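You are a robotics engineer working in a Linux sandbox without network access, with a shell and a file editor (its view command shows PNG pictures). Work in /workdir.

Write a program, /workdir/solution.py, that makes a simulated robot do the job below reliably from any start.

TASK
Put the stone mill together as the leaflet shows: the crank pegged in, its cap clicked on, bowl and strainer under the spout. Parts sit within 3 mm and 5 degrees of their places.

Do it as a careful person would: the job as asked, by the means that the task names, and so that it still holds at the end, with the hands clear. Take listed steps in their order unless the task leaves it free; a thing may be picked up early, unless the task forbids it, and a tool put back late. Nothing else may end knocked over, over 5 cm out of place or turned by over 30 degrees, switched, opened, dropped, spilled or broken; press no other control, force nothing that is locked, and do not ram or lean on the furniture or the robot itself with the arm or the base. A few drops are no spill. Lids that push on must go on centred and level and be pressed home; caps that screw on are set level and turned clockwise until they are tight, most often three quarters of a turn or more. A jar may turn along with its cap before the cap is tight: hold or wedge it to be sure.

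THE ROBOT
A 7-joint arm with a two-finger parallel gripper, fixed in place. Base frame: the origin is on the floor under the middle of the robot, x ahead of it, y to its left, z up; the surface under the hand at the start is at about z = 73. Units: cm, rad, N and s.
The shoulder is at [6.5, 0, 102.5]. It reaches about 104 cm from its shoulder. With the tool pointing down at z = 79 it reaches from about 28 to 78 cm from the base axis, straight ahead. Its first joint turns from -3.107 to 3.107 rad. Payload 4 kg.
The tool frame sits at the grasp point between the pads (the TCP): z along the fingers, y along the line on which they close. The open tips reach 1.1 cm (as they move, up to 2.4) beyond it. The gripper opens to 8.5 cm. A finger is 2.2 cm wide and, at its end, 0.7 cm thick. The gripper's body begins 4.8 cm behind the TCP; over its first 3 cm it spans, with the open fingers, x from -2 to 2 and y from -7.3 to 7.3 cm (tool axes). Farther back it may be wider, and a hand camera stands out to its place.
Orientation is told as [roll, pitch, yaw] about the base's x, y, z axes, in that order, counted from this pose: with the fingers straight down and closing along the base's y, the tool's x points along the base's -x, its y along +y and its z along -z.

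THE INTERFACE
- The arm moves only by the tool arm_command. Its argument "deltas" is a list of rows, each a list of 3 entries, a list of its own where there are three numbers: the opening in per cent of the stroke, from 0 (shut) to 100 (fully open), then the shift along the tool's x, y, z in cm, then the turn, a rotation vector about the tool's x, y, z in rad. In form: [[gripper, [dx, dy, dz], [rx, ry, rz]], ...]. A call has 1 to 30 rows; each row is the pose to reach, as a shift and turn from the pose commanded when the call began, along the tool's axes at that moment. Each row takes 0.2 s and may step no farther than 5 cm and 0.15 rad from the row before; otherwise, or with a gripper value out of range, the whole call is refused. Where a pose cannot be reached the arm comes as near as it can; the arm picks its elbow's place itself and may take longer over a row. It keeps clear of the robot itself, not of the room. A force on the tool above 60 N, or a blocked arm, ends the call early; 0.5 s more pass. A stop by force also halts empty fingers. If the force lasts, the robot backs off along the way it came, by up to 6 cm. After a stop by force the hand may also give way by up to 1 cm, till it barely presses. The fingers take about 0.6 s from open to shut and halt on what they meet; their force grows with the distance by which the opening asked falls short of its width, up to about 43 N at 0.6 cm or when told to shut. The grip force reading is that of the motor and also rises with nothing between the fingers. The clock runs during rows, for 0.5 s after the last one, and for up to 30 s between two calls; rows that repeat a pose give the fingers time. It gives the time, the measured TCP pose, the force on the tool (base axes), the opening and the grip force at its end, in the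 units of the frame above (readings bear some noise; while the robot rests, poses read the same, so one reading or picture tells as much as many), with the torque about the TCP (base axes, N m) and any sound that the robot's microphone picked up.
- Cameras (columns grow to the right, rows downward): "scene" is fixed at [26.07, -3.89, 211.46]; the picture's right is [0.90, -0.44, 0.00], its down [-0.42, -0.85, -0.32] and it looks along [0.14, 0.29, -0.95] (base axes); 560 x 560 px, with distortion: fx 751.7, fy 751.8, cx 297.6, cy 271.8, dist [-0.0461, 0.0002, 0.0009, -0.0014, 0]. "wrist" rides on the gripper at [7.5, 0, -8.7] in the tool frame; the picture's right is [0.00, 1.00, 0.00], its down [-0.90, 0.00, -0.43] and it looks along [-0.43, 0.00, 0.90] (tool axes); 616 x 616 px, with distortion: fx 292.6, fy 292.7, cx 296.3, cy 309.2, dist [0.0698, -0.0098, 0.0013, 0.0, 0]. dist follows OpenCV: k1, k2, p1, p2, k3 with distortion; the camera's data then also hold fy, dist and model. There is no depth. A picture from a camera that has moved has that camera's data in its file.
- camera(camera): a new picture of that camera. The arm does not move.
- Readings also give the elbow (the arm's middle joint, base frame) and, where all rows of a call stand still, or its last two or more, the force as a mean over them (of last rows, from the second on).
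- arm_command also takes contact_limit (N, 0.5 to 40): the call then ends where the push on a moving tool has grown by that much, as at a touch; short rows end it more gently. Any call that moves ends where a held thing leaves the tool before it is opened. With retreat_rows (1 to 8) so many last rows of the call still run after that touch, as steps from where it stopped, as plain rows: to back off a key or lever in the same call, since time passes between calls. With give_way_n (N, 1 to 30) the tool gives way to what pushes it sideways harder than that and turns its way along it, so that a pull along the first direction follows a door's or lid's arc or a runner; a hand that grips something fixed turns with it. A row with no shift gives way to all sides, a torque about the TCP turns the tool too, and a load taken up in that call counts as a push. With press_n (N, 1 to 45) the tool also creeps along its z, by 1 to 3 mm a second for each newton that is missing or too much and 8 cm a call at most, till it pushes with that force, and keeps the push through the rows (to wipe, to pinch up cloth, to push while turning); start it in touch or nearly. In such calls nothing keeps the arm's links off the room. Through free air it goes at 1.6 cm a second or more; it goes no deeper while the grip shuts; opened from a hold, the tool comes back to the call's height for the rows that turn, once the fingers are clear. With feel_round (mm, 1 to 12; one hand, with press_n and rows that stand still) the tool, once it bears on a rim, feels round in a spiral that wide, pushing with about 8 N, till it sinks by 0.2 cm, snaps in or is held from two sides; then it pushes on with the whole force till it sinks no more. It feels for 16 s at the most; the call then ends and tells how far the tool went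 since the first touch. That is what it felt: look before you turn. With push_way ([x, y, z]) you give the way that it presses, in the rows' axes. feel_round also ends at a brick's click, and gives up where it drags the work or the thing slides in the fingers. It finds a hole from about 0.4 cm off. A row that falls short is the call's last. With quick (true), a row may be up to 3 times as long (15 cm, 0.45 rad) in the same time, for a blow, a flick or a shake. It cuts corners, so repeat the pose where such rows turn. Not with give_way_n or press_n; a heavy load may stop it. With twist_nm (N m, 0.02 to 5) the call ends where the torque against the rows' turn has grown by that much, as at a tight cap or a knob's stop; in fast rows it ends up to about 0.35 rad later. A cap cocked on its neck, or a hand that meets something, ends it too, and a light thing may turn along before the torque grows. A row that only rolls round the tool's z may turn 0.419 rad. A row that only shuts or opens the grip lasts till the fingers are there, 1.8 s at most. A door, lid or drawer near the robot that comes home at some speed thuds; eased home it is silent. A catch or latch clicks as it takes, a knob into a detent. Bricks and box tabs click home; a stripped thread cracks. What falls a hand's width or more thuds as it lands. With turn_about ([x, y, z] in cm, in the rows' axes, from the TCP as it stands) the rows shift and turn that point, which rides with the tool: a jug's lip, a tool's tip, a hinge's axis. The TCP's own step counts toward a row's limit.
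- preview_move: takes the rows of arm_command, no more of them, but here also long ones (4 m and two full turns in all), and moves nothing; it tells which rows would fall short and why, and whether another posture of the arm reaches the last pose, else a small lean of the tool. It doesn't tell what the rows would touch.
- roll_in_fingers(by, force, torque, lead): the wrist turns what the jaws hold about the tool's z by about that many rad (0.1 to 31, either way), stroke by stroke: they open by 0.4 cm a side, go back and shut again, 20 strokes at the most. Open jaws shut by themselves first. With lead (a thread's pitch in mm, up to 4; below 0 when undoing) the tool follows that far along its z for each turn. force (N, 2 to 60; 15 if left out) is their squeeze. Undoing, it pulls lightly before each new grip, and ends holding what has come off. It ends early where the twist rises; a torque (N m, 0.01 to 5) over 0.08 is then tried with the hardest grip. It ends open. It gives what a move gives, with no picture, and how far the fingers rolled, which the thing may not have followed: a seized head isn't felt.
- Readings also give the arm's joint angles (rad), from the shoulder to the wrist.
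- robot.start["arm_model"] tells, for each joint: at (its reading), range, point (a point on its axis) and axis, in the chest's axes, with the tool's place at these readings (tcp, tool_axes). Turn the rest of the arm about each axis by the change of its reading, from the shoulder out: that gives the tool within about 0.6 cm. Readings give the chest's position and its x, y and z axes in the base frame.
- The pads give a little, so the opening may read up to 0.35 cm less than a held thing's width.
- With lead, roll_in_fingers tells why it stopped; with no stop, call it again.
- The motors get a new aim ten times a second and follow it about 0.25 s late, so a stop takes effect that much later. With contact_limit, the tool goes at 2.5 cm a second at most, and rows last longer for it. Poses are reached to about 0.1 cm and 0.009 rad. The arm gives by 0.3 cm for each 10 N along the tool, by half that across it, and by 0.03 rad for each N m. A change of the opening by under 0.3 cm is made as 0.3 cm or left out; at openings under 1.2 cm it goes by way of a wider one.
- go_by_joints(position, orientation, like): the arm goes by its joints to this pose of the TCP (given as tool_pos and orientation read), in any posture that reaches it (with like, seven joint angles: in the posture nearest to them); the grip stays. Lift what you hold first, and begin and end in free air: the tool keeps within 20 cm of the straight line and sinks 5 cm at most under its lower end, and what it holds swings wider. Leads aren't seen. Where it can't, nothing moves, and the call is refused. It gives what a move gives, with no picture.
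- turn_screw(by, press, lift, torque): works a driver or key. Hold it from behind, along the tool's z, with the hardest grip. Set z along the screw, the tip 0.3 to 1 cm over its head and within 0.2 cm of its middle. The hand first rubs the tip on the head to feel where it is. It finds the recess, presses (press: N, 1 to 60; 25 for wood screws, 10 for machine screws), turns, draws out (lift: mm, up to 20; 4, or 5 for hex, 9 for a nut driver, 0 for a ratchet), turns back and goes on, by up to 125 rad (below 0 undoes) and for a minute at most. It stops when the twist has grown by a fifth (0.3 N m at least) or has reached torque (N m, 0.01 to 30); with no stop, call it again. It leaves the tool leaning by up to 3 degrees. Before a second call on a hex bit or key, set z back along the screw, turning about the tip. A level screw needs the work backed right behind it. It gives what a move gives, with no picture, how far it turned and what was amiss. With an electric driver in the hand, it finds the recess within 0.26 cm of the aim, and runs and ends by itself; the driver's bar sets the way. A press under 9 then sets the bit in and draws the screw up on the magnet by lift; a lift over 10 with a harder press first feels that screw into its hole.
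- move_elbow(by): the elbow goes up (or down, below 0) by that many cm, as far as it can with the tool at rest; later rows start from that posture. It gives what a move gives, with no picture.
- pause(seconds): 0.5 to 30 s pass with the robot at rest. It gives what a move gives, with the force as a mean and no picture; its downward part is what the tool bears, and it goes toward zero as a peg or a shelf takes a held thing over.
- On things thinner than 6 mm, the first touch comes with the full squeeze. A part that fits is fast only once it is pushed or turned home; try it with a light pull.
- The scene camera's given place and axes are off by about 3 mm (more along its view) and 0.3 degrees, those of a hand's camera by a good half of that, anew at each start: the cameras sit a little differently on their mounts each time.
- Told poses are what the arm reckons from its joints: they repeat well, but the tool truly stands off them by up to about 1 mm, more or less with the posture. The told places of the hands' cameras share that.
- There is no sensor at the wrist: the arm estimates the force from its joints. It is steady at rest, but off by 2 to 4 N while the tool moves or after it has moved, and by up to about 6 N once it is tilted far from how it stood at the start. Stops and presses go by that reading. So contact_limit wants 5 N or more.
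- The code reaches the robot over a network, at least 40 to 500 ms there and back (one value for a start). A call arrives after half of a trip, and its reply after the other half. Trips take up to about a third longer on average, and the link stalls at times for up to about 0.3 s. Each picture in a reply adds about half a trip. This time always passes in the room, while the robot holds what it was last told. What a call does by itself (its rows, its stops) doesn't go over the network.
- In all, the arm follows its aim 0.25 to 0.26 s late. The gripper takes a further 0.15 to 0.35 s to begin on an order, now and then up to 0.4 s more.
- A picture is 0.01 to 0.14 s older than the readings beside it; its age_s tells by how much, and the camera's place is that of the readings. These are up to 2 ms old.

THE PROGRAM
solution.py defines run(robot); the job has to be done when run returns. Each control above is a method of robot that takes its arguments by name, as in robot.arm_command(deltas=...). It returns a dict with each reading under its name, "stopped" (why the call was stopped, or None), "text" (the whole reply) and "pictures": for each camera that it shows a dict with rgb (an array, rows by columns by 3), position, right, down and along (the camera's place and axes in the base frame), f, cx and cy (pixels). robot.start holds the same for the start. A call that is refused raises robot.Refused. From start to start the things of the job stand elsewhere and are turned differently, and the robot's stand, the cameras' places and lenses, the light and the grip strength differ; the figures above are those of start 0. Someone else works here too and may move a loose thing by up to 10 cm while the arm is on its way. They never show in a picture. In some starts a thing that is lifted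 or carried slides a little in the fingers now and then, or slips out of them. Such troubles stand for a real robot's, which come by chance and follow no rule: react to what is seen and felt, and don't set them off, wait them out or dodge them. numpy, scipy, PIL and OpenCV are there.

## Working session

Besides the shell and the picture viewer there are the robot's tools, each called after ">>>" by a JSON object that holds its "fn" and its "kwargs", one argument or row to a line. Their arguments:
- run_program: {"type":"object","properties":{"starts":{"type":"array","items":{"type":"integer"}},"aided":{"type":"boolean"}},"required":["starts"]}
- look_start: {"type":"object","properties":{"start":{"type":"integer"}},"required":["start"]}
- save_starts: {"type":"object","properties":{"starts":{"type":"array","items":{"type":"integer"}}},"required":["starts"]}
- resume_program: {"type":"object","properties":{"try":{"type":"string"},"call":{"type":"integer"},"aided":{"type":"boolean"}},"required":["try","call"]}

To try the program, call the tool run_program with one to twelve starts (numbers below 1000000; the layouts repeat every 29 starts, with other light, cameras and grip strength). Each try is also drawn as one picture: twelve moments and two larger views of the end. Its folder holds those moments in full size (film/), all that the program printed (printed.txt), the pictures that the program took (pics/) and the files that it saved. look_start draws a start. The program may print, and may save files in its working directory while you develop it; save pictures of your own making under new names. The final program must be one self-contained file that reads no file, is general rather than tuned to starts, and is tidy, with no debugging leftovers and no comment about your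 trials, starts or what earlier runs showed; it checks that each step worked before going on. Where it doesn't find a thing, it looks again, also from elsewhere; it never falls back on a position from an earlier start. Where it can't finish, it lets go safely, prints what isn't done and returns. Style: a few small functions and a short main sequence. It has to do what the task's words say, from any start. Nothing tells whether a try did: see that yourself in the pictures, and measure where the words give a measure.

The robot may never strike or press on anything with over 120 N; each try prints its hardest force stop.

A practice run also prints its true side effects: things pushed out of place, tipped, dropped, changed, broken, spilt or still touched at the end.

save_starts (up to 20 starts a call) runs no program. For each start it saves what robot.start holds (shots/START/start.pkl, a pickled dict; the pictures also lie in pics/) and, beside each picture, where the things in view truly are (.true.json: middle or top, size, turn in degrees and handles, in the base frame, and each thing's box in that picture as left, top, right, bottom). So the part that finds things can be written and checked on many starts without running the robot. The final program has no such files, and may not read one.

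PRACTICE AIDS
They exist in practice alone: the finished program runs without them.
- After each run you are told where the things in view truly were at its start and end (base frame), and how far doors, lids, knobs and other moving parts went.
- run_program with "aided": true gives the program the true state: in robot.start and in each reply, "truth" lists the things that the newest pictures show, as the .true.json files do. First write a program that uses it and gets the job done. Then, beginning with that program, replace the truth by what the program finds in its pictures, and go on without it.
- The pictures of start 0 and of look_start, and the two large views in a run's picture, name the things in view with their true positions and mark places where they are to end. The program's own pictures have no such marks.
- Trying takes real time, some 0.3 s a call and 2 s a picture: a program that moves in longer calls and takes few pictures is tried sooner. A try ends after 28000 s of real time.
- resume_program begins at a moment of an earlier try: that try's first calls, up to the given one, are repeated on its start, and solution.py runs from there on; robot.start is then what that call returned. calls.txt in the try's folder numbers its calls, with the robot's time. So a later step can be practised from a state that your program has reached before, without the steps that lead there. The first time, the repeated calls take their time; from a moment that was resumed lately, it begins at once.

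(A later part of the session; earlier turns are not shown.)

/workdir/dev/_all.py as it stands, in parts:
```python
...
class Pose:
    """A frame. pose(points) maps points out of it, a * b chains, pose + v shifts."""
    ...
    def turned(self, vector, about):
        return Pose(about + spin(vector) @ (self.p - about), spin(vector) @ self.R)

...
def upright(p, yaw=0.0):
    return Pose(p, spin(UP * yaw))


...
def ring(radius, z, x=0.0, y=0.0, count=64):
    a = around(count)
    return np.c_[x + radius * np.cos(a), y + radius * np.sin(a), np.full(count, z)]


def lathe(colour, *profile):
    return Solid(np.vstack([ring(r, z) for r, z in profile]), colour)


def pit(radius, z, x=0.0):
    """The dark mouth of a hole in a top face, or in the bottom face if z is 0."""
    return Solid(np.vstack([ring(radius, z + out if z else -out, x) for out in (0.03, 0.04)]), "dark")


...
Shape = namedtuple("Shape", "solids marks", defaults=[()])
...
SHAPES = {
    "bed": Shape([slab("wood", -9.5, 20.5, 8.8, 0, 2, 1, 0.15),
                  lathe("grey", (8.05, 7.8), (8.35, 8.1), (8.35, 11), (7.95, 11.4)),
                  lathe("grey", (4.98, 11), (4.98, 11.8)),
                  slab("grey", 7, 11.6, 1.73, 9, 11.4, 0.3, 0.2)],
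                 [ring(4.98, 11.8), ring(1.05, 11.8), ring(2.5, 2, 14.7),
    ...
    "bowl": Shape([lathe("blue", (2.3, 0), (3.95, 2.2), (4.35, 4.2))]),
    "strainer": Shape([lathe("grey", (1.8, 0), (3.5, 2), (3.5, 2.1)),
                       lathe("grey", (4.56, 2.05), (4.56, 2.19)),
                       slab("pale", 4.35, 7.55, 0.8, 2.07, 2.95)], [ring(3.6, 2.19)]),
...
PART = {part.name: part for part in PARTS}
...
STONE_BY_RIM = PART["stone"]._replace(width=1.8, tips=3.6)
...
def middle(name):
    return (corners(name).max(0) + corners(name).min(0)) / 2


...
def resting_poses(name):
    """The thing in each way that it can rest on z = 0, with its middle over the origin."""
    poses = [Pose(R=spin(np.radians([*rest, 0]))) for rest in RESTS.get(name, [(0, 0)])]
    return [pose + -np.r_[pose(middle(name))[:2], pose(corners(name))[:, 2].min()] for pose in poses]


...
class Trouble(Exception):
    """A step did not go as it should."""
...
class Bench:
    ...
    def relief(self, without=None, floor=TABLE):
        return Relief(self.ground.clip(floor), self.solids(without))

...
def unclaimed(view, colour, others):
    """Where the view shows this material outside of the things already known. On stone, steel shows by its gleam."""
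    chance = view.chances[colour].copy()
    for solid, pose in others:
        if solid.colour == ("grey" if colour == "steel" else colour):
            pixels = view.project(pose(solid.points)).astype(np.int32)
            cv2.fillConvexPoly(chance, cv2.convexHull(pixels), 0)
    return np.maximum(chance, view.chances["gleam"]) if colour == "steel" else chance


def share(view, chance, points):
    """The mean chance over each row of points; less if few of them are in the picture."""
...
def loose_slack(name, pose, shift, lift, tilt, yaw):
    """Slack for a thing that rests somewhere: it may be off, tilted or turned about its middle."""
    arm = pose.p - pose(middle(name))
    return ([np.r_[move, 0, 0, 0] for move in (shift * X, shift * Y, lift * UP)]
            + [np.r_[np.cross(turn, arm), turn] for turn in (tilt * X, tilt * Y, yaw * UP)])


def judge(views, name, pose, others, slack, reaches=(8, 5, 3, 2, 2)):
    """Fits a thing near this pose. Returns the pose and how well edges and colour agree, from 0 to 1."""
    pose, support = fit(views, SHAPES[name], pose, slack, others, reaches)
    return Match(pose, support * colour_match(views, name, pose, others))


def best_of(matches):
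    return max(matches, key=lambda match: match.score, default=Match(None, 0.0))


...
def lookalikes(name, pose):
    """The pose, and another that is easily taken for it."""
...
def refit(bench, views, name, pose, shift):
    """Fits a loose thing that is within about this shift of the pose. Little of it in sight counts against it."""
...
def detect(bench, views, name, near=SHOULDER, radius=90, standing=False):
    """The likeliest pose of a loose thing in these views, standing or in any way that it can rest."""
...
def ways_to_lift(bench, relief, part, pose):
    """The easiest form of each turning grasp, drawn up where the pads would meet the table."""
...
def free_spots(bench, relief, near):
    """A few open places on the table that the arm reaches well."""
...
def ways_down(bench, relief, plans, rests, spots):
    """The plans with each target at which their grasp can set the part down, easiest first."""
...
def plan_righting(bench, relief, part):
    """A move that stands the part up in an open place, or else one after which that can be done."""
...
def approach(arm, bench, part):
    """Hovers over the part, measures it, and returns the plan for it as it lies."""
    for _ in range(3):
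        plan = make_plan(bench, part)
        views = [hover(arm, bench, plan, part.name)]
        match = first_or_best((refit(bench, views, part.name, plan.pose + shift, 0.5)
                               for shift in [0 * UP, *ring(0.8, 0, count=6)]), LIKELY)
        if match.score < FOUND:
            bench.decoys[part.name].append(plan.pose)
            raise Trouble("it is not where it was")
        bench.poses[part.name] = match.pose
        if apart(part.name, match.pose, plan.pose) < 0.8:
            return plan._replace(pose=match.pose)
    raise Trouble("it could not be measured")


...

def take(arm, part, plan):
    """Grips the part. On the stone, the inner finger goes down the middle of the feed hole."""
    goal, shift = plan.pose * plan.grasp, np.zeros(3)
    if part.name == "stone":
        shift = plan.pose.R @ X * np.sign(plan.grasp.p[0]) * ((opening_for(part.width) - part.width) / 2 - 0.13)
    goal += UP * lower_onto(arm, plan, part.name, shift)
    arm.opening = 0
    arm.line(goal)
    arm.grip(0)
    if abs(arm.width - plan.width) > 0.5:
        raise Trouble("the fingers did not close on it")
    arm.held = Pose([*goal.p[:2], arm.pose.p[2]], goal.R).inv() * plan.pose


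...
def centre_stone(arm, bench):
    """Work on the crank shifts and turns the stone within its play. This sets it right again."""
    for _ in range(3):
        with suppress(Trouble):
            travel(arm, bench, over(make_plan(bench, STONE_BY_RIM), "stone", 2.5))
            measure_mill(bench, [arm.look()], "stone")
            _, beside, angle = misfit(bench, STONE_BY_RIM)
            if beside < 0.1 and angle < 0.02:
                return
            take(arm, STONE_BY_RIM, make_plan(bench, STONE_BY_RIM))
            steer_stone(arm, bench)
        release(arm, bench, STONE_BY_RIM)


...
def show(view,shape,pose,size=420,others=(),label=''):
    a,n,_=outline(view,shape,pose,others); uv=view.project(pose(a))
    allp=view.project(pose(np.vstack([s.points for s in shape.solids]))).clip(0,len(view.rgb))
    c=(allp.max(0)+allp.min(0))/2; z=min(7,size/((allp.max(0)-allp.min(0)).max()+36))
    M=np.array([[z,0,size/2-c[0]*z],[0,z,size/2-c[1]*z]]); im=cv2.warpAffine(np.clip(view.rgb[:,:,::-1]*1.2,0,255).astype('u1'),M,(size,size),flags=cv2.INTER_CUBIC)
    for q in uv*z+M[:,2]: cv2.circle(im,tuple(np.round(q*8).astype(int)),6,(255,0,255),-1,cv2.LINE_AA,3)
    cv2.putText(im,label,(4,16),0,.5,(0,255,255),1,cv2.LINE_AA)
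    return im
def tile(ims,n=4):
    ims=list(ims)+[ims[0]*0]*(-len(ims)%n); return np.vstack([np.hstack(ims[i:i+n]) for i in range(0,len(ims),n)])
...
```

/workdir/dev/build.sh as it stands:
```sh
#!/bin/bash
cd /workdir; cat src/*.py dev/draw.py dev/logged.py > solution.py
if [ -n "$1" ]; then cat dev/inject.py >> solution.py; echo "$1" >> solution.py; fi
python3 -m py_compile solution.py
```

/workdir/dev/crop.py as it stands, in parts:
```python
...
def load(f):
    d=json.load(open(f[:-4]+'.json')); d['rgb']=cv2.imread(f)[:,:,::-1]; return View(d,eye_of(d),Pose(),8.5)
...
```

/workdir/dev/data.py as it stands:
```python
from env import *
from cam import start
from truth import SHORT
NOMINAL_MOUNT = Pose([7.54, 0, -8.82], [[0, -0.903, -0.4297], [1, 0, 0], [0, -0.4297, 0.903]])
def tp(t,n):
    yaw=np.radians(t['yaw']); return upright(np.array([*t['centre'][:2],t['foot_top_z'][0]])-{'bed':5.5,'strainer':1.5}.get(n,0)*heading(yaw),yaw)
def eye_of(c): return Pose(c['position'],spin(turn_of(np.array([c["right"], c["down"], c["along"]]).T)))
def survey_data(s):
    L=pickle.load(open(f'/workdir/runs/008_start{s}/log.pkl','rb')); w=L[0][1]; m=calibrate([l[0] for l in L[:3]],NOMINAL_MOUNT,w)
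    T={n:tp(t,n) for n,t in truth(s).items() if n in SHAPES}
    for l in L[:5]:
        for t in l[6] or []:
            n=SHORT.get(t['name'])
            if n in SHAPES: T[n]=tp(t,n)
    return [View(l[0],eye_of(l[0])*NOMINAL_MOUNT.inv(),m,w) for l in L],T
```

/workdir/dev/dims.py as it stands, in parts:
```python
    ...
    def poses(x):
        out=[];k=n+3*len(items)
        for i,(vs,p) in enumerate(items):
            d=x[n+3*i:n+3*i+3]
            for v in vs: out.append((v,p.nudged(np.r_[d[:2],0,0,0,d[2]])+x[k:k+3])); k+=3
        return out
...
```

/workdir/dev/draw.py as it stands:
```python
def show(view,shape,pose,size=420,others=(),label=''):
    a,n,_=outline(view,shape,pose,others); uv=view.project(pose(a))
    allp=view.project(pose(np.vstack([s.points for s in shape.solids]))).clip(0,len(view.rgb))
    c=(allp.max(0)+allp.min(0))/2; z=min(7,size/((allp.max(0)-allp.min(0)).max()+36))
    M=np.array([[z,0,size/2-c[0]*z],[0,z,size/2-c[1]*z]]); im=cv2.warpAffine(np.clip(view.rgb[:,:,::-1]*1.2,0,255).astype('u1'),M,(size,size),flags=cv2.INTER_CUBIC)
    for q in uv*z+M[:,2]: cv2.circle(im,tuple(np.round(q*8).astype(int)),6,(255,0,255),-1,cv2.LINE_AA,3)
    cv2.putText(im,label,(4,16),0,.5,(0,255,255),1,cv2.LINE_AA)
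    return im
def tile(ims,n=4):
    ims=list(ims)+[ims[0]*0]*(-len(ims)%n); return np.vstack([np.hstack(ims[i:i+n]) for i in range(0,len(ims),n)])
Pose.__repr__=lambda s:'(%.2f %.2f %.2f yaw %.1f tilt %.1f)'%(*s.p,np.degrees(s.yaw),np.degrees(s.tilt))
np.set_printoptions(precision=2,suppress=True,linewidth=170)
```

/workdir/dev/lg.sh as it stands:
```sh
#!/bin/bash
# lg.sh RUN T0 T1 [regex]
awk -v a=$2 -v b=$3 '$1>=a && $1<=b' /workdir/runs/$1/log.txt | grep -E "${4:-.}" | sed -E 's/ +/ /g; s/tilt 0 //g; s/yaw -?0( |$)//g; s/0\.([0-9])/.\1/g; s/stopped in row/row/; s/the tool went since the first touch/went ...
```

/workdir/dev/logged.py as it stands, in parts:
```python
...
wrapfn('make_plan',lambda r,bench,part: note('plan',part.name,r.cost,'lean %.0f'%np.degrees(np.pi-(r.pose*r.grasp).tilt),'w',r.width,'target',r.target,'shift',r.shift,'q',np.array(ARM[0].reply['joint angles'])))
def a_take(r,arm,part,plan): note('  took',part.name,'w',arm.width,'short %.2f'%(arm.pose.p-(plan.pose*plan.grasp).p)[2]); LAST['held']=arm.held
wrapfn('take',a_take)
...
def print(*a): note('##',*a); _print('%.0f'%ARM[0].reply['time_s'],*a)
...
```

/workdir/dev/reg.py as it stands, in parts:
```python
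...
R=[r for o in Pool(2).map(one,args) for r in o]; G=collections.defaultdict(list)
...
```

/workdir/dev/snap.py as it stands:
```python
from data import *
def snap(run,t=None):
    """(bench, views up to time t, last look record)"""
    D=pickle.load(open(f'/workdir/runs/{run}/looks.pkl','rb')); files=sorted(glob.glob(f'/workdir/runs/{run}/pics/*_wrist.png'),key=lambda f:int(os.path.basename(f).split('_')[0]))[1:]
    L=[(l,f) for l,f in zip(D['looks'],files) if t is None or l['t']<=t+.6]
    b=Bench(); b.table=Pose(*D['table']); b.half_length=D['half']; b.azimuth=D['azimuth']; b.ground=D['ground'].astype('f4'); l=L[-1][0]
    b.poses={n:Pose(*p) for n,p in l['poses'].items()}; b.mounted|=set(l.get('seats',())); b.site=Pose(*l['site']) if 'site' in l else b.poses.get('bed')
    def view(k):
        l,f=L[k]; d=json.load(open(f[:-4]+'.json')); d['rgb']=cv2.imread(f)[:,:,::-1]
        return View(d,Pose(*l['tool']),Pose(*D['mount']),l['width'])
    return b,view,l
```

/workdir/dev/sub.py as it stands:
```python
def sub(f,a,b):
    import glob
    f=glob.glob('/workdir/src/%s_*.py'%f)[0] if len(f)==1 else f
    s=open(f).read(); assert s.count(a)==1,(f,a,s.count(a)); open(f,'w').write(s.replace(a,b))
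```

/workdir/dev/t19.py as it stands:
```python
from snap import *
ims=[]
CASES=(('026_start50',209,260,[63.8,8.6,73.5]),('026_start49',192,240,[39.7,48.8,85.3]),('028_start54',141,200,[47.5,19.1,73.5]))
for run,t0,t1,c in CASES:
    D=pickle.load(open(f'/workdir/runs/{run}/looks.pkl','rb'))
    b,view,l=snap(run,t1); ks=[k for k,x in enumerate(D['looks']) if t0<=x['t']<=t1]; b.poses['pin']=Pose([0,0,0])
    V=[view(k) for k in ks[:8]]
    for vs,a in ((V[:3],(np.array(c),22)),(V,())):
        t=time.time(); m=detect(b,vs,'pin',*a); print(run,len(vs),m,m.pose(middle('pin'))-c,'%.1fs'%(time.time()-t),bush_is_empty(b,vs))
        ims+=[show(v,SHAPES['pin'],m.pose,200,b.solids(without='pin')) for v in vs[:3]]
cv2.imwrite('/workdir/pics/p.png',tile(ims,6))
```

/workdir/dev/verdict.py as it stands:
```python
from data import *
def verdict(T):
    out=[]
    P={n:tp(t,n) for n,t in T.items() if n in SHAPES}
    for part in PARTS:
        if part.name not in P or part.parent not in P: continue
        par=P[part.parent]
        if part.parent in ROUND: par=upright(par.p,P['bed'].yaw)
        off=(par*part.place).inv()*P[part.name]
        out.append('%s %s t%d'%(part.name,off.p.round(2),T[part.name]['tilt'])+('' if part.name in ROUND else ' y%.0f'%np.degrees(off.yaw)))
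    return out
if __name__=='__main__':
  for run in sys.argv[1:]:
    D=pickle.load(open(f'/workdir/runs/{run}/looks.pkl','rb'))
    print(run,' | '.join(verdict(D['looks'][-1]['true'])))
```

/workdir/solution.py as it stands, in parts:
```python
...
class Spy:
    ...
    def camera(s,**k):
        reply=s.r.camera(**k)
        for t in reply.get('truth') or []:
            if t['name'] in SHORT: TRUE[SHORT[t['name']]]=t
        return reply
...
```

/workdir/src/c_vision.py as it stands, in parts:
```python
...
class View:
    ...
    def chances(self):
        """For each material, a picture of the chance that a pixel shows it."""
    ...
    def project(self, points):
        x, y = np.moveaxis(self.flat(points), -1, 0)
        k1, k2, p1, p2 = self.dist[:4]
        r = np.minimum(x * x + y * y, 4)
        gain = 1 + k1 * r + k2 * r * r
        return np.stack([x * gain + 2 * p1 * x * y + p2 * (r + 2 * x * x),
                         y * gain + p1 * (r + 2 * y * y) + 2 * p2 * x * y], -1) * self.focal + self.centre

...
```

View /workdir/pics/p.png

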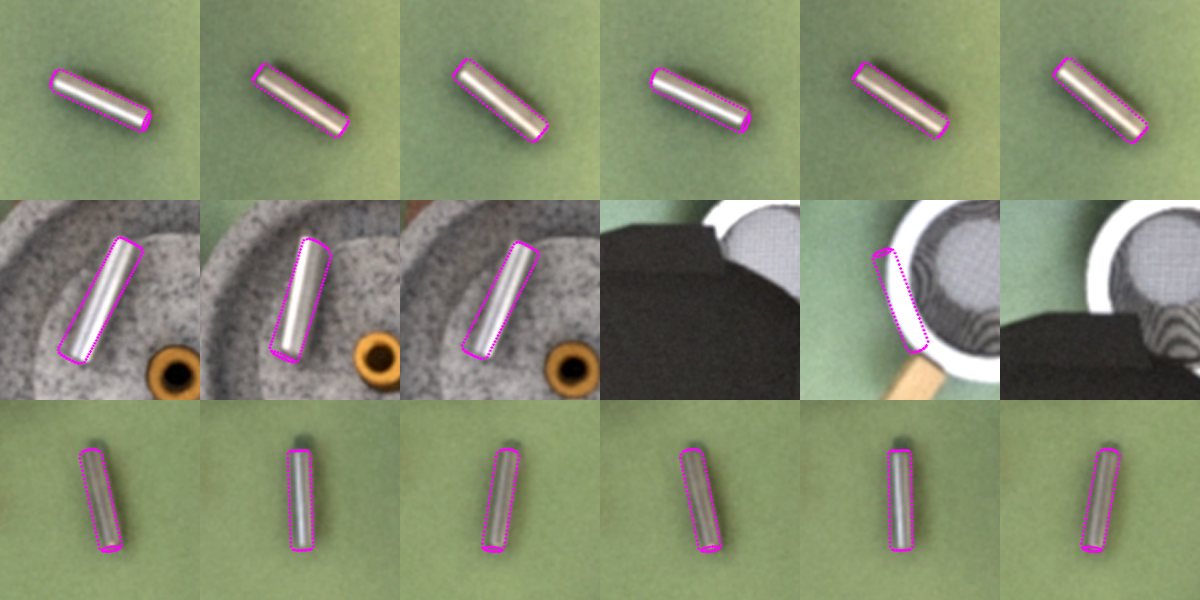

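```bash
cd /workdir/dev && python3 - <<'EOF'
from sub import sub
sub('e','''    chance = view.chances[colour].copy()
    for solid, pose in others:
        if solid.colour == ("grey" if colour == "steel" else colour):
            pixels = view.project(pose(solid.points)).astype(np.int32)
            cv2.fillConvexPoly(chance, cv2.convexHull(pixels), 0)
    return np.maximum(chance, view.chances["gleam"]) if colour == "steel" else chance
''','''    chance = view.chances[colour].copy()
    if colour == "steel":
        chance = np.maximum(unclaimed(view, "grey", others), view.chances["gleam"])
    for solid, pose in others:
        if solid.colour == colour or (solid.colour, colour) == ("steel", "grey"):
            pixels = view.project(pose(solid.points)).astype(np.int32)
            cv2.fillConvexPoly(chance, cv2.convexHull(pixels), 0)
    return chance
''')
sub('b','''    "strainer": Shape([lathe("grey", (1.8, 0), (3.5, 2), (3.5, 2.1)),
                       lathe("grey", (4.56, 2.05), (4.56, 2.19)),''','''    "strainer": Shape([lathe("steel", (1.8, 0), (3.5, 2), (3.5, 2.1)),
                       lathe("steel", (4.56, 2.05), (4.56, 2.19)),''')
sub('g','''def take(arm, part, plan):''','''def take(arm, bench, part, plan):''')
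sub('g','''        raise Trouble("the fingers did not close on it")''','''        bench.decoys[part.name].append(plan.pose)
        raise Trouble("the fingers did not close on it")''')
sub('g','''    take(arm, part, plan)''','''    take(arm, bench, part, plan)''')
sub('g','''take(arm, STONE_BY_RIM,''','''take(arm, bench, STONE_BY_RIM,''')
sub('logged.py','def a_take(r,arm,part,plan)','def a_take(r,arm,bench,part,plan)')
EOF
OMP_NUM_THREADS=1 python3 t19.py; OMP_NUM_THREADS=1 python3 reg.py -p pin,strainer $(cat good.txt); cd ..; dev/build.sh "DROP={'pin':(3,40),'peg':(3,30),'spindle':(4,30),'grip':(3,45),'cap':(6,50),'hopper':(6,45),'crank':('board',0.3,0),'bowl':(8,20),'strainer':(8,20)}; LIMIT=2200"
```

```text
026_start50 3 Match(pose=(64.76 10.92 73.48 yaw 69.6 tilt 90.0), score=0.4675324675324675) [ 0.12  0.29 -0.02] 2.2s False
026_start50 8 Match(pose=(62.97 6.80 73.42 yaw 68.7 tilt 89.9), score=0.4541284403669725) [ 0.06  0.21 -0.08] 6.4s True
026_start49 3 Match(pose=(37.86 47.79 85.38 yaw 21.7 tilt 89.9), score=0.3358098417520523) [ 0.15 -0.06  0.08] 1.9s True
026_start49 8 Match(pose=(42.35 49.91 85.38 yaw 19.3 tilt 90.2), score=0.3424675748266023) [0.59 0.35 0.07] 7.8s True
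028_start54 3 Match(pose=(49.53 20.12 73.49 yaw -153.6 tilt 89.8), score=0.44226115585392356) [ 0.06  0.04 -0.01] 2.4s True
028_start54 8 Match(pose=(45.67 18.18 73.54 yaw -155.8 tilt 90.1), score=0.5896144299893765) [0.16 0.03 0.03] 9.3s True
pin       held     n 56 old 0.08/0.82 new 0.49/0.87 (54@107) err 0.17/0.74 (52@136)
pin       hover    n 13 old 0.57/0.69 new 0.59/0.69 (46@127) err 0.14/0.54 (52@118)
pin       in_place n 13 old 0.40/0.69 new 0.64/0.70 (42@126) err 0.23/0.39 (45@114)
strainer  held     n 31 old 0.46/0.84 new 0.46/0.84 (64@508) err 0.11/0.41 (64@493)
strainer  hover    n 11 old 0.00/0.94 new 0.00/0.94 (62@480) err 0.12/10.24 (62@480)
strainer  in_place n  9 old 0.88/0.92 new 0.88/0.92 (43@517) err 0.13/0.20 (54@502)
```

>>> {"fn": "run_program", "kwargs": {
  "starts": [54,53],
  "aided": true
}}

```text
start 54: the program ran to its end; ended at 1264 s after 625 calls; force stops 0; side effects: none; picture: runs/029_start54/film.png
truly, at the start (base frame, cm): mill bed middle [51.9, 37.6, 78.9], turned -49.0 degrees; bronze bush middle [50.9, 17.9, 74.1], turned -133.0 degrees; pivot pin middle [27.6, 40.5, 75.6], turned -45.0 degrees; upper millstone middle [36.3, 57.8, 75.7], turned 45.0 degrees; crank arm middle [25.2, 28.6, 74.0], turned -49.0 degrees; locking peg middle [43.7, 26.5, 75.1], turned 178.0 degrees; crank spindle middle [33.5, 34.6, 77.7], turned -45.0 degrees; crank grip middle [17.9, 35.6, 75.5], turned 124.0 degrees; bean hopper middle [34.1, 16.6, 75.3], turned 40.0 degrees; soy milk bowl middle [75.2, 22.3, 75.1], turned 139.0 degrees; strainer middle [65.0, 11.7, 74.4], turned 85.0 degrees; spindle cap middle [47.6, 10.6, 73.7], turned -107.0 degrees; peg block middle [32.5, 35.6, 74.2], turned -45.0 degrees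; mill leaflet middle [74.8, 54.9, 86.3], turned -43.0 degrees; red cake box lid flap middle [20.5, 50.6, 73.1], turned to 0.0 degrees (shut 90.0, open 0.0)
truly, at the end (base frame, cm): mill bed middle [51.9, 37.6, 78.9], turned -49.0 degrees; upper millstone middle [48.3, 41.8, 87.5], turned -49.0 degrees; crank arm middle [44.0, 47.0, 87.9], turned -51.0 degrees; locking peg middle [46.1, 44.5, 89.4], turned -72.0 degrees; crank grip middle [42.1, 49.3, 91.8], turned -39.0 degrees; bean hopper middle [50.1, 39.7, 91.3], turned 59.0 degrees; soy milk bowl middle [58.1, 30.7, 76.6], turned 176.0 degrees; strainer middle [59.1, 29.5, 78.2], turned -49.0 degrees; spindle cap middle [42.1, 49.4, 95.2], turned -67.0 degrees; peg block middle [32.7, 35.4, 74.2], turned -45.0 degrees; red cake box lid flap middle [20.5, 50.6, 73.1], turned to 0.0 degrees (shut 90.0, open 0.0); red cake box lid middle [13.7, 57.5, 73.1], turned to 0.0 degrees (shut 90.0, open 0.0); red cake box left lid wing middle [20.3, 63.7, 73.1], turned to 0.0 degrees (shut 90.0, open 0.0); red cake box right lid wing middle [7.5, 50.8, 73.1], turned to 0.0 degrees (shut 90.0, open 0.0)
truly, parts that move: red cake box lid flap turns from 90 (shut) to 0 (open) degrees: 0 at the start, 0 to 0 on the way, 0 at the end; red cake box right lid wing turns from 90 (shut) to 0 (open) degrees: 0 at the start, 0 to 0 on the way, 0 at the end; red cake box lid turns from 90 (shut) to 0 (open) degrees: 0 at the start, 0 to 0 on the way, 0 at the end; red cake box left lid wing turns from 90 (shut) to 0 (open) degrees: 0 at the start, 0 to 0 on the way, 0 at the end
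114 pin: injected drop
330 crank: injected lay
465 peg: injected drop
593 spindle: injected drop
729 grip: injected drop
846 cap: injected drop
967 hopper: injected drop
1075 bowl: injected drop
1163 strainer: injected drop
1264 The mill is put together.

start 53: the program ran to its end; ended at 1964 s after 1126 calls; force stops 1, the hardest at 69 N; side effects: none; picture: runs/029_start53/film.png
truly, at the start (base frame, cm): mill bed middle [50.3, 41.5, 78.9], turned 55.0 degrees; bronze bush middle [38.2, 25.8, 74.1], turned -1.0 degrees; pivot pin middle [18.2, 44.4, 75.6], turned -45.0 degrees; upper millstone middle [37.4, 63.5, 75.7], turned 66.0 degrees; crank arm middle [21.1, 32.4, 74.0], turned 128.0 degrees; locking peg middle [27.1, 47.6, 75.1], turned 105.0 degrees; crank spindle middle [24.2, 38.5, 77.7], turned -45.0 degrees; crank grip middle [31.7, 24.5, 75.5], turned 88.0 degrees; bean hopper middle [20.3, 60.3, 75.6], turned -125.0 degrees; soy milk bowl middle [78.3, 21.4, 75.1], turned -12.0 degrees; strainer middle [65.1, 10.3, 74.4], turned 92.0 degrees; spindle cap middle [53.7, 22.6, 73.7], turned 83.0 degrees; peg block middle [23.2, 39.5, 74.2], turned -45.0 degrees
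truly, at the end (base frame, cm): mill bed middle [50.3, 41.5, 78.9], turned 55.0 degrees; upper millstone middle [47.3, 37.1, 87.5], turned 56.0 degrees; crank arm middle [43.7, 31.5, 87.9], turned 57.0 degrees; locking peg middle [45.5, 34.2, 89.4], turned -144.0 degrees; crank spindle middle [42.0, 29.0, 91.1], turned 64.0 degrees; crank grip middle [42.1, 29.0, 91.8], turned -176.0 degrees; bean hopper middle [20.3, 60.3, 75.6], turned -125.0 degrees; soy milk bowl middle [78.3, 21.4, 75.1], turned -12.0 degrees; strainer middle [65.1, 10.3, 74.4], turned 92.0 degrees; spindle cap middle [32.1, 50.1, 73.7], turned 105.0 degrees; peg block middle [23.3, 39.3, 74.2], turned -45.0 degrees; red cake box lid flap middle [16.9, 57.1, 73.1], turned to -0.0 degrees (shut 90.0, open 0.0); red cake box right lid wing middle [4.1, 54.8, 73.2], turned to 0.0 degrees (shut 90.0, open 0.0); mill leaflet middle [68.2, 63.2, 86.3], turned -46.0 degrees
truly, parts that move: red cake box lid flap turns from 90 (shut) to 0 (open) degrees: -0 at the start, -0 to -0 on the way, -0 at the end; red cake box right lid wing turns from 90 (shut) to 0 (open) degrees: 0 at the start, 0 to 0 on the way, 0 at the end; red cake box lid turns from 90 (shut) to 0 (open) degrees: 0 at the start, 0 to 0 on the way, 0 at the end; red cake box left lid wing turns from 90 (shut) to 0 (open) degrees: 0 at the start, 0 to 0 on the way, 0 at the end
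69 bush: it slipped out of the fingers
118 pin: injected drop
304 stone: it slipped out of the fingers
420 crank: the arm was stopped on its way
526 peg: injected drop
688 spindle: injected drop
827 grip: injected drop
984 cap: injected drop
1018 cap: the fingers cannot get at it
1141 cap: it does not go in
1273 cap: it does not go in
1401 cap: it does not go in
1527 cap: it does not go in
1652 cap: it does not go in
1689 cap: the fingers cannot get at it
1808 cap: it does not go in
1929 cap: it does not go in
1964 Stopped, as the cap could not be put in its place. Not done: cap, hopper, bowl, strainer.
```

```bash
cd /workdir; python3 dev/verdict.py 029_start54; W=170 dev/lg.sh 029_start54 110 1270 'plan|##|detect|!.*(stop|block|heard)|cpu' | cut -c1-150 | sed -E 's/ q \[.*//' 
```

```text
029_start54 bush [0.03 0.11 0.  ] t0 | pin [0. 0. 0.] t180 | stone [-0.03  0.04  0.  ] t0 y0 | crank [-0.05  0.17 -0.15] t1 y-2 | peg [0.07 0.11 0.  ] t0 | spindle [ 0.02 -0.03  0.1 ] t1 | grip [0.   0.   0.02] t1 | cap [-0.08  0.07  0.05] t1 | hopper [ 0.07 -0.02  0.  ] t0 | bowl [ 0.08  0.15 -0.05] t0 | strainer [ 0.06 -0.03  0.1 ] t0 y0
 114 ## pin: injected drop
 126 detect pin (48.56 19.76 73.47 yaw 29.3 tilt 9.1) .47 err [ .25 .06 -.03] tilt 90
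 148 detect pin (48.63 19.49 73.49 yaw 28.4 tilt 9.1) .46 err [ .33 -.23 -.02] tilt 90
 173 plan pin 3.24 lean 22 w 1.00 target (47.00 19.00 73.01 yaw 135.0 tilt .0) shift None
 205 ! ['row 5: contact'] F [-2.1 -3.4 -.4] z 76.7 w 1.01
 209 plan pin .01 lean 0 w 1.00 target None shift None
 249 ! ['row 21: contact'] F [-1. .5 .2] z 88.4 w 1.01
 254 plan stone .16 lean 0 w 7.20 target None shift None
 290 ! ['row 26: contact'] F [-.5 .5 -8.1] z 89.7 w 7.16
 300 plan crank .70 lean 0 w 2.60 target None shift None
 330 ## crank: injected lay
 346 detect crank (5.80 23.59 72.94 yaw -48.2 tilt .1) .94 err [ .2 -.11 -.08] yaw 1
 362 plan crank .00 lean 0 w 0 target None shift [-1.29 -4.83 0. ]
 388 plan crank .53 lean 0 w 2.60 target None shift None
 436 plan peg .01 lean 0 w 1.58 target None shift None
 465 ## peg: injected drop
 479 detect peg (38.23 59.19 73.33 yaw -176.2 tilt 82.0) 1.00 err [ .22 -.06 -.07] tilt 82
 494 plan peg 3.09 lean 37 w 1.58 target (36.00 59.00 73.00 yaw -22.5 tilt .0) shift None
 532 plan peg .00 lean 0 w 1.58 target None shift None
 570 plan spindle .04 lean 0 w 1.20 target None shift None
 593 ## spindle: injected drop
 607 detect spindle (38.07 59.25 74.11 yaw 6.4 tilt 94.0) .93 err [ .16 -.09 -.07] tilt 94
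 623 plan spindle 3.72 lean 42 w 1.20 target (36.00 59.00 73.00 yaw 18.0 tilt .0) shift None
 661 plan spindle .03 lean 0 w 1.20 target None shift None
 700 plan grip 1.09 lean 0 w 2.60 target None shift None
 729 ## grip: injected drop
 745 detect grip (38.90 58.80 74.27 yaw 46.3 tilt 9.0) .91 err [ .23 -.08 -.03] tilt 90
 761 plan grip 5.08 lean 60 w 2.60 target None shift None
 816 plan cap .52 lean 0 w 2.18 target None shift None
 846 ## cap: injected drop
 858 detect cap (54.28 14.00 72.98 yaw -.0 tilt .5) .99 err [ .17 -.1 .03] tilt 0
 870 plan cap .56 lean 0 w 2.18 target None shift None
 908 ! ['heard: snap'] F [-2. .5 12. ] z 96.9 w 2.20
 915 plan stone .00 lean 0 w 1.80 target None shift None
 919 plan stone .00 lean 0 w 1.80 target None shift None
 942 plan stone .00 lean 0 w 1.80 target None shift None
 944 plan hopper .01 lean 0 w 5.38 target None shift None
 967 ## hopper: injected drop
 979 detect hopper (53.21 13.64 74.00 yaw 19.0 tilt 65.4) .99 err [ .2 -.11 .05] tilt 66
 996 plan hopper 2.27 lean 35 w 5.38 target None shift None
 1033 ! ['row 9: contact'] F [ .1 -2.6 -.2] z 95.0 w 5.33
 1050 plan bowl .51 lean 9 w .40 target None shift None
 1075 ## bowl: injected drop
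 1087 detect bowl (52.11 15.79 72.96 yaw -1.3 tilt .1) .95 err [ .11 -.11 -.04] tilt 0
 1098 plan bowl .51 lean 9 w .40 target None shift None
 1132 ! ['row 9: contact'] F [ 1.5 -2.5 2.2] z 79.2 w .56
 1138 plan strainer .71 lean 0 w 1.60 target None shift None
 1163 ! ['heard: thud'] F [-.4 -.8 -.1] z 85.0 w 8.51
 1163 ## strainer: injected drop
 1177 detect strainer (69.07 6.24 72.94 yaw 138.2 tilt .2) .95 err [ .15 -.06 .01] 
 1191 plan strainer .43 lean 0 w 1.60 target None shift None
 1232 ! ['row 16: contact'] F [-1.1 .1 .9] z 81.2 w 1.60
 1245 ! ['row 20: contact'] F [-.8 -.9 .9] z 8.7 w 1.60
 1264 ## The mill is put together.
 1264 cpu 211.79
```

```bash
cd /workdir; W=190 dev/lg.sh 029_start53 395 470 'plan|##|detect|!|inject' | sed -E 's/ q \[.*//'; echo; W=190 dev/lg.sh 029_start53 980 1200 | grep -v ' mill ' | sed -E 's/ q \[.*//' | head -60
```

```text
 413 inject: board (36.17 42.11 73.00 yaw 55.1 tilt .0)
 420 ! ['row 22: the force on the tool passed its limit at 69 N (the readings are from after the stop)'] F [-3.8 -1.6 3.3] z 82.3 w 2.59
 420 ## crank: the arm was stopped on its way
 441 detect crank (36.15 55.13 72.91 yaw 67.6 tilt .0) .77 err [ .05 .03 -.11] 
 459 plan crank .04 lean 0 w 2.60 target None shift None

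 982 ! ['out of reach, approached as far as the arm can: row 1'] F [ 1.4 -.6 -.3] z 83.2 w 2.21
 982 elbow [ 1.99 .98 .77 1.77 .55 .48 -1.93] [ 1.66 .86 .22 1.75 1.14 .78 -2.38] [ .03 .02 -.02]
 984 ## cap: injected drop
 994 ! ['out of reach, approached as far as the arm can: row 1'] F [ 1. -.2 -.1] z 98.6 w 8.51
 994 elbow [ .27 .13 -.65 2.06 .18 .54 -.16] [ .27 .13 -.65 2.06 .18 .54 -.16] [0. .01 0. ]
 1001 ! ['out of reach, approached as far as the arm can: row 1'] F [1.6 .1 .3] z 98.6 w 8.51
 1001 elbow [ .46 .15 -.77 2.06 .24 .55 -.22] [ .46 .15 -.77 2.06 .24 .55 -.22] [0. .01 0. ]
 1001 detect cap (3.40 5.09 74.47 yaw 179.9 tilt 179.6) .90 err [ .1 -.01 .02] tilt 180
 1001 in_place cap .06 misfit [.37 .24 0. ] err [ 12.07 -21.35 21.77] tilt 180 bed s.81 err [ .1 -.07 -.01] | stone s.94 err [ .04 -.02 -.01] yaw 1 | crank s1.00 err [ .11 -.05 .03] tilt 1 y
 1018 ! ['out of reach, approached as far as the arm can: row 1'] F [ 1.3 -1. -.1] z 98.7 w 8.51
 1018 elbow [ .36 .23 -.62 1.96 .29 .57 -.27] [ .36 .23 -.62 1.96 .29 .57 -.27] [ .01 .01 -.02]
 1018 in_place grip .97 misfit [.07 .09 0. ] err [ .06 -.03 .06] tilt 1 bed s.91 err [ .11 -.08 .01] | stone s.90 err [ .04 -.01 .02] | crank s.98 err [ .11 -.05 .05] tilt 1 yaw -1 | spindle
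 1018 in_place peg 1.00 misfit [.01 .07 0. ] err [ .04 -.05 .07] bed s.91 err [ .11 -.08 .01] | stone s.90 err [ .04 -.01 .02] 
 1018 reviewed; to do ['cap', 'hopper', 'bowl'] set()
 1018 ## cap: the fingers cannot get at it
 1029 ! ['out of reach, approached as far as the arm can: row 1'] F [ 1. -1. .4] z 98.6 w 8.51
 1029 elbow [ .26 .12 -.65 2.08 .16 .54 -.14] [ .26 .12 -.65 2.08 .16 .54 -.14] [0. 0. 0.]
 1036 ! ['out of reach, approached as far as the arm can: row 1'] F [ 1.7 -.4 -.6] z 98.7 w 8.51
 1036 elbow [ .47 .13 -.74 2.07 .2 .55 -.18] [ .47 .13 -.74 2.07 .2 .55 -.18] [ .01 .01 -.01]
 1036 detect cap (3.36 5.14 72.99 yaw .1 tilt .5) .88 err [.07 .03 .04] tilt 180
 1036 in_place cap .07 misfit [.32 .24 0. ] err [ 11.87 -21.56 21.7 ] tilt 180 bed s.80 err [ .11 -.09 -.02] | stone s.93 err [ .05 -.03 -.01] yaw 1 | crank s1.00 err [ .1 -.06 .02] tilt 1 y
 1050 in_place grip .97 misfit [.05 .08 0. ] err [ .07 -.03 .03] tilt 1 bed s.92 err [ .12 -.09 .01] | stone s.90 err [ .06 -.02 .02] | crank s.99 err [ .12 -.05 .04] tilt 1 yaw -1 | spindle
 1050 in_place peg 1.00 misfit [.01 .07 0. ] err [ .06 -.06 .07] bed s.92 err [ .12 -.09 .01] | stone s.90 err [ .05 -.02 .02] 
 1050 reviewed; to do ['cap', 'hopper', 'bowl'] set()
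 1050 plan cap .55 lean 0 w 2.18 target None shift None
 1063 hover cap (3.31 49.94 72.96 yaw 63.8 tilt .2) 1.00 moved .21 err [ .01 -.16 .01] tilt 180
 1070 took cap w 2.21 short -.01
 1077 held cap s.77 slid [ .02 -0. -.05] [ 0. -.1 -0. ] misfit [4.84 .07 0. ] err [-.04 -.15 -.07] tilt 179
 1079 held cap s.79 slid [ .01 0. -.02] [ 0. 0. -0.] misfit [1.29 .04 0. ] err [-.07 -.15 -0. ] tilt 179
 1085 ! ['row 9: contact'] F [-.2 -.8 1.6] z 97.7 w 2.21
 1085 held cap s.83 slid [ .03 -0. -.03] [ 0. 0. -0.] misfit [.73 .21 .01] err [ .03 -.1 .06] tilt 179
 1085 pushed cap False left .70 F [-.2 -.8 1.6]
 1087 held cap s.73 slid [-.01 0. -0. ] [ 0. -.1 0. ] misfit [2.25 .04 0. ] err [-.01 -.18 .07] tilt 179
 1089 held cap s.81 slid [-0. 0. 0.] [0. 0. 0.] misfit [1.24 .04 0. ] err [-.06 -.13 .07] tilt 179
 1094 ! ['row 8: contact'] F [.8 .1 .9] z 97.7 w 2.21
 1094 held cap s.78 slid [ .01 -0. -.01] [0. .1 0. ] misfit [.75 .11 .01] err [-0. -.16 .07] tilt 179
 1094 pushed cap False left .74 F [.8 .1 .9]
 1096 held cap s.76 slid [-.01 -0. .01] [ 0. -.1 0. ] misfit [2.14 .17 0. ] err [-.04 -.16 .07] tilt 179
 1098 held cap s.79 slid [ .01 0. -0. ] [0. 0. 0.] misfit [1.31 .04 0. ] err [-.05 -.17 .02] tilt 179
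 1103 ! ['row 8: contact'] F [.2 .4 1.6] z 97.7 w 2.21
 1103 held cap s.76 slid [ .03 -0. -.03] [ 0. -0. 0.] misfit [.77 .29 0. ] err [-.05 -.19 .1 ] tilt 178
 1103 pushed cap False left .74 F [.2 .4 1.6]
 1105 held cap s.73 slid [-.02 0. .01] [ 0. -0. 0.] misfit [2.12 .04 0. ] err [ 0. -.17 .05] tilt 179
 1107 held cap s.84 slid [0. 0. 0.] [0. 0. 0.] misfit [1.3 .02 .01] err [-.05 -.19 .02] tilt 178
 1112 ! ['row 8: contact'] F [-.3 0. 1.2] z 97.7 w 2.21
 1112 held cap s.76 slid [ .01 -0. -.01] [0. 0. 0.] misfit [.77 .25 .01] err [-.03 -.18 .09] tilt 178
 1112 pushed cap False left .76 F [-.3 0. 1.2]
 1114 held cap s.74 slid [-.02 0. .02] [ 0. -.1 0. ] misfit [2.1 .17 0. ] err [-.04 -.16 .01] tilt 179
 1116 held cap s.73 slid [ .01 -0. -.01] [0. 0. 0.] misfit [1.28 .03 0. ] err [-.06 -.18 0. ] tilt 179
 1121 ! ['row 8: contact'] F [-.8 -.4 2. ] z 97.7 w 2.21
 1121 held cap s.80 slid [ .01 -0. -0. ] [ 0. -.2 0. ] misfit [.75 .15 .01] err [ .03 -.13 .07] tilt 178
 1121 pushed cap False left .75 F [-.8 -.4 2. ]
 1122 held cap s.68 slid [-.02 -0. .02] [ 0. -.1 0. ] misfit [2.12 .13 .01] err [-.06 -.21 .04] tilt 179
 1124 held cap s.74 slid [ .01 0. -0. ] [ 0. -0. 0.] misfit [1.25 .04 0. ] err [-.07 -.14 -.03] tilt 179
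 1130 ! ['row 8: contact'] F [-.6 -.5 1.8] z 97.7 w 2.21
 1130 held cap s.81 slid [ 0. -0. -0.] [0. .1 0. ] misfit [.75 .19 .01] err [-.02 -.16 .06] tilt 178
 1130 pushed cap False left .75 F [-.6 -.5 1.8]
 1132 held cap s.69 slid [-.01 0. .01] [ 0. -.1 0. ] misfit [2.14 .27 0. ] err [-0. -.14 .04] tilt 178
 1134 held cap s.68 slid [ .01 -0. -.01] [ 0. -0. 0.] misfit [1.3 .06 0. ] err [ .01 -.14 .01] tilt 178
 1140 ! ['row 9: contact'] F [-.3 -.7 1.6] z 97.7 w 2.21
```

```bash
cd /workdir; awk '$2>=405 && $2<=423' runs/029_start53/trace.txt | cut -c1-230; cd dev; cat > t24.py <<'EOF'
from snap import *
b,view,l=snap('029_start53',1018); part=PART['cap']; print(b.poses['cap']); relief=b.relief(without='cap')
pl=ways_to_lift(b,relief,part,b.poses['cap']); print(len(pl),[(round(p.cost,1),p.width,round(np.degrees(np.pi-(p.pose*p.grasp).tilt))) for p in pl])
sp=free_spots(b,relief,b.poses['cap'].p); print(sp)
d=ways_down(b,relief,pl,resting_poses('cap')[1:2],sp); print(len(d),[(round(p.cost,1),p.width) for p in d[:5]])
b,view,l=snap('029_start53',1063); v=view(-1); ims=[show(v,SHAPES['cap'],b.poses['cap'],250)]
b,view,l=snap('029_start53',1001); ims+=[show(view(k),SHAPES['cap'],Pose([30.4,50.09,73]),250) for k in (-1,-2,-3)]
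b,view,l=snap('029_start53',1079); ims+=[show(view(-1),SHAPES['cap'],b.poses['cap'],250)]
b,view,l=snap('029_start54',858); ims+=[show(view(k),SHAPES['cap'],Pose([54.28,14,73]),250) for k in (-1,-2,-3)]
cv2.imwrite('/workdir/pics/p.png',tile(ims,4))
b,view,l=snap('029_start53',413); print({n:b.poses[n] for n in ('bed','block','peg','spindle','stone')})
EOF
OMP_NUM_THREADS=1 python3 t24.py
```

```text
132 405.9 [22.5  30.62 79.77] F [-0.8  1.  -0.4] T [-0.13 -0.17 -0.17] w 4.16  q [ 0.88  0.55 -0.25  2.15  0.28  0.48  0.89]
133 408.7 [22.57 30.55 75.52] F [-0.5  0.6 -0.4] T [-0.06 -0.06 -0.08] w 4.16  q [ 0.95  0.65 -0.17  2.19  0.33  0.33  0.82]
134 410.1 [22.55 30.57 75.55] F [-0.5  0.5 -0.7] T [-0.05 -0.17 -0.07] w 2.59  q [ 0.93  0.65 -0.19  2.19  0.33  0.33  0.84]
135 411.1 [22.55 30.58 75.55] F [-0.5  0.5 -0.8] T [-0.04 -0.18 -0.06] w 2.59  q [ 0.93  0.65 -0.19  2.19  0.33  0.33  0.84]
136 412.9 [22.62 30.55 78.06] F [-0.7  1.  -1.6] T [-0.19 -0.25 -0.16] w 2.59  q [ 0.89  0.58 -0.24  2.17  0.31  0.41  0.87]
137 420.1 [36.12 39.62 82.33] F [-3.8 -1.6  3.3] T [-0.09 -0.33 -0.19] w 2.59 ['stopped in row 22: the force on the tool passed its limit at 69 N (the readings are from after the stop)'] q [ 1.01  0.67  0.09  1.7  -0.01  0.73  0.0
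(30.40 50.09 74.47 yaw 179.9 tilt 179.6)
0 []
[array([31., 51., 73.]), array([52., 15., 73.]), array([37., 59., 73.])]
0 []
{'bed': (47.24 36.82 72.97 yaw 55.1 tilt 0.1), 'block': (23.30 39.46 73.00 yaw -45.0 tilt 0.1), 'peg': (27.15 47.63 72.98 yaw -0.0 tilt 0.1), 'spindle': (24.28 38.49 73.58 yaw -45.0 tilt 0.1), 'stone': (47.17 36.91 84.75 yaw 55.7 tilt 0.2)}
```

View /workdir/pics/p.png

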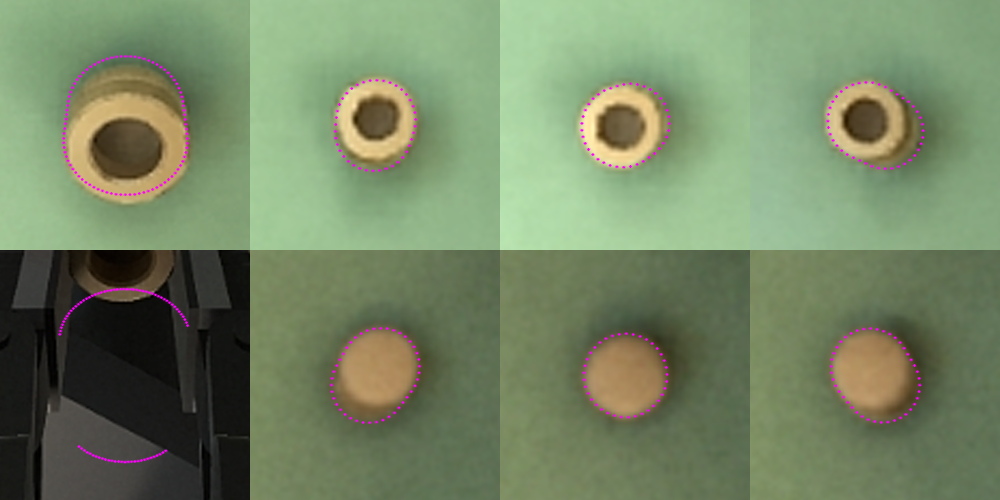

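```bash
cd /workdir/dev && python3 - <<'EOF'
from sub import sub
sub('b','''(0.88, 1.5))], [ring(0.65, 0)]),''','''(0.88, 1.5)), pit(0.63, 0)]),''')
sub('b','''0.8, 2.18, 0.35, 1.1),''','''0.8, 2.18, 0.35, 1.0),''')
sub('e','''    if name == "hopper" and 0.05''','''    if name == "cap" and abs(pose.R[2, 2]) > 0.9:
        return [pose, pose * Pose().turned(np.pi * X, middle(name))]
    if name == "hopper" and 0.05''')
sub('e','''    pose, score = best_of(judge(views, name, each, others, loose_slack(name, each, shift, 0.12, tilt, 0.15), reaches)
                          for each in lookalikes(name, pose))
''','''    matches = [judge(views, name, each, others, loose_slack(name, each, shift, 0.12, tilt, 0.15), reaches)
               for each in lookalikes(name, pose)]
    hole_up = [name == "cap" and match.pose.tilt > 3 for match in matches]  # Such a cap also fits when taken as upright.
    pose, score = matches[np.argmax([match.score * (1 + 0.6 * up) for match, up in zip(matches, hole_up)])]
''')
EOF
cat > t24.py <<'EOF'
from snap import *
b,view,l=snap('029_start53',1001); V=[view(k) for k in (-1,-2,-3)]; print(detect(b,V,'cap',np.array([30,50,73]),10))
b,view,l=snap('029_start53',1063); print(refit(b,[view(-1)],'cap',b.poses['cap'],.5))
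b,view,l=snap('029_start54',858); V=[view(k) for k in (-1,-2,-3)]; print(detect(b,V,'cap',np.array([54,14,73]),10))
b,view,l=snap('029_start53',1018); part=PART['cap']; print(b.poses['cap']); relief=b.relief(without='cap')
t=time.time(); p=plan_righting(b,relief,part); print(p.cost,p.target,p.width,np.degrees(np.pi-(p.pose*p.grasp).tilt),time.time()-t)
b.poses['cap']=p.target; p=plan_righting(b,relief,part); print(p.cost,p.target,p.width,np.degrees(np.pi-(p.pose*p.grasp).tilt))
EOF
OMP_NUM_THREADS=1 python3 t24.py; OMP_NUM_THREADS=1 python3 reg.py -p cap $(cat good.txt); cat ../runs/resume.py | head -20; awk '/camera/' ../runs/029_start53/calls.txt | awk '{print}' | grep -E ' (99[0-9]|100[0-9])\.' | head
```

```text
Match(pose=(30.40 50.09 74.46 yaw -0.1 tilt 179.6), score=0.8967391304347826)
Match(pose=(30.36 50.05 74.41 yaw 0.6 tilt 178.8), score=0.9926470588235294)
Match(pose=(54.30 13.98 73.01 yaw 0.0 tilt 0.5), score=1.0)
(30.40 50.09 74.47 yaw 179.9 tilt 179.6)
3.836084590644769 (30.27 51.00 74.09 yaw 0.0 tilt 90.0) 2.18 52.31478575441665 14.027540445327759
5.4459464911007665 (31.00 51.00 73.04 yaw 0.0 tilt 0.0) 2.18 44.99999999999995
cap       held     n 34 old 0.61/0.89 new 0.61/0.89 (54@358) err 0.14/0.24 (62@357)
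cap       hover    n 11 old 0.93/1.00 new 0.93/1.00 (46@412) err 0.16/0.20 (43@343)
cap       in_place n 11 old 0.98/1.00 new 0.98/1.00 (64@364) err 0.13/0.25 (45@352)
def run(robot):
    print(robot.start['text'])
473 994.4 s camera
475 997.2 s camera
478 1000.9 s camera
```

```bash
cd /workdir/dev && cat > resume.py <<'EOF'
"""resume.py RUN T [lost,names] [extra code]: build solution.py that restores the bench of the look at time T; prints the call to resume from."""
import sys,pickle,base64,zlib,subprocess
run,T=sys.argv[1],float(sys.argv[2]); lost=sys.argv[3].split(',') if len(sys.argv)>3 and sys.argv[3] else []
D=pickle.load(open(f'/workdir/runs/{run}/looks.pkl','rb')); k=max(i for i,l in enumerate(D['looks']) if l['t']<=T+.6); l=D['looks'][k]
calls=[c.split() for c in open(f'/workdir/runs/{run}/calls.txt')]; cams=[c for c in calls if 'camera' in c]
cam=min(cams,key=lambda c:abs(float(c[1])-l['t']-.2))
S=dict(l=l,mount=D['mount'],table=D['table'],half=D['half'],azimuth=D['azimuth'],ground=D['ground'],lost=lost); l.pop('true')
subprocess.run(['/workdir/dev/build.sh']+sys.argv[4:5])
open('/workdir/solution.py','a').write('''
import base64,zlib
S=_pickle.loads(zlib.decompress(base64.b64decode(%r)))
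def survey(arm,b):
    l=S['l']; arm.mount=Pose(*S['mount']); b.table=Pose(*S['table']); b.half_length=S['half']; b.azimuth=S['azimuth']; b.ground=S['ground'].astype('f4')
    b.poses={n:Pose(*p) for n,p in l['poses'].items()}; b.mounted|=set(l['seats']); b.site=Pose(*l['site']); b.lost=set(S['lost'])
_run2=run
class Again(Spy): pass
def run(robot):
    r=Spy(robot); r.start={**robot.pause(seconds=.5),'pictures':robot.camera(camera='wrist')['pictures']}; _run2(r)
'''%base64.b64encode(zlib.compress(pickle.dumps(S))))
print(run,cam,'held' if l['held'] else '',l['t'])
EOF
python3 resume.py 029_start53 994 cap "DROP={'hopper':(5,70),'bowl':(8,60),'strainer':(8,60)}; LIMIT=2200"
```

```text
029_start53 ['473', '994.4', 's', 'camera']  994.4
```

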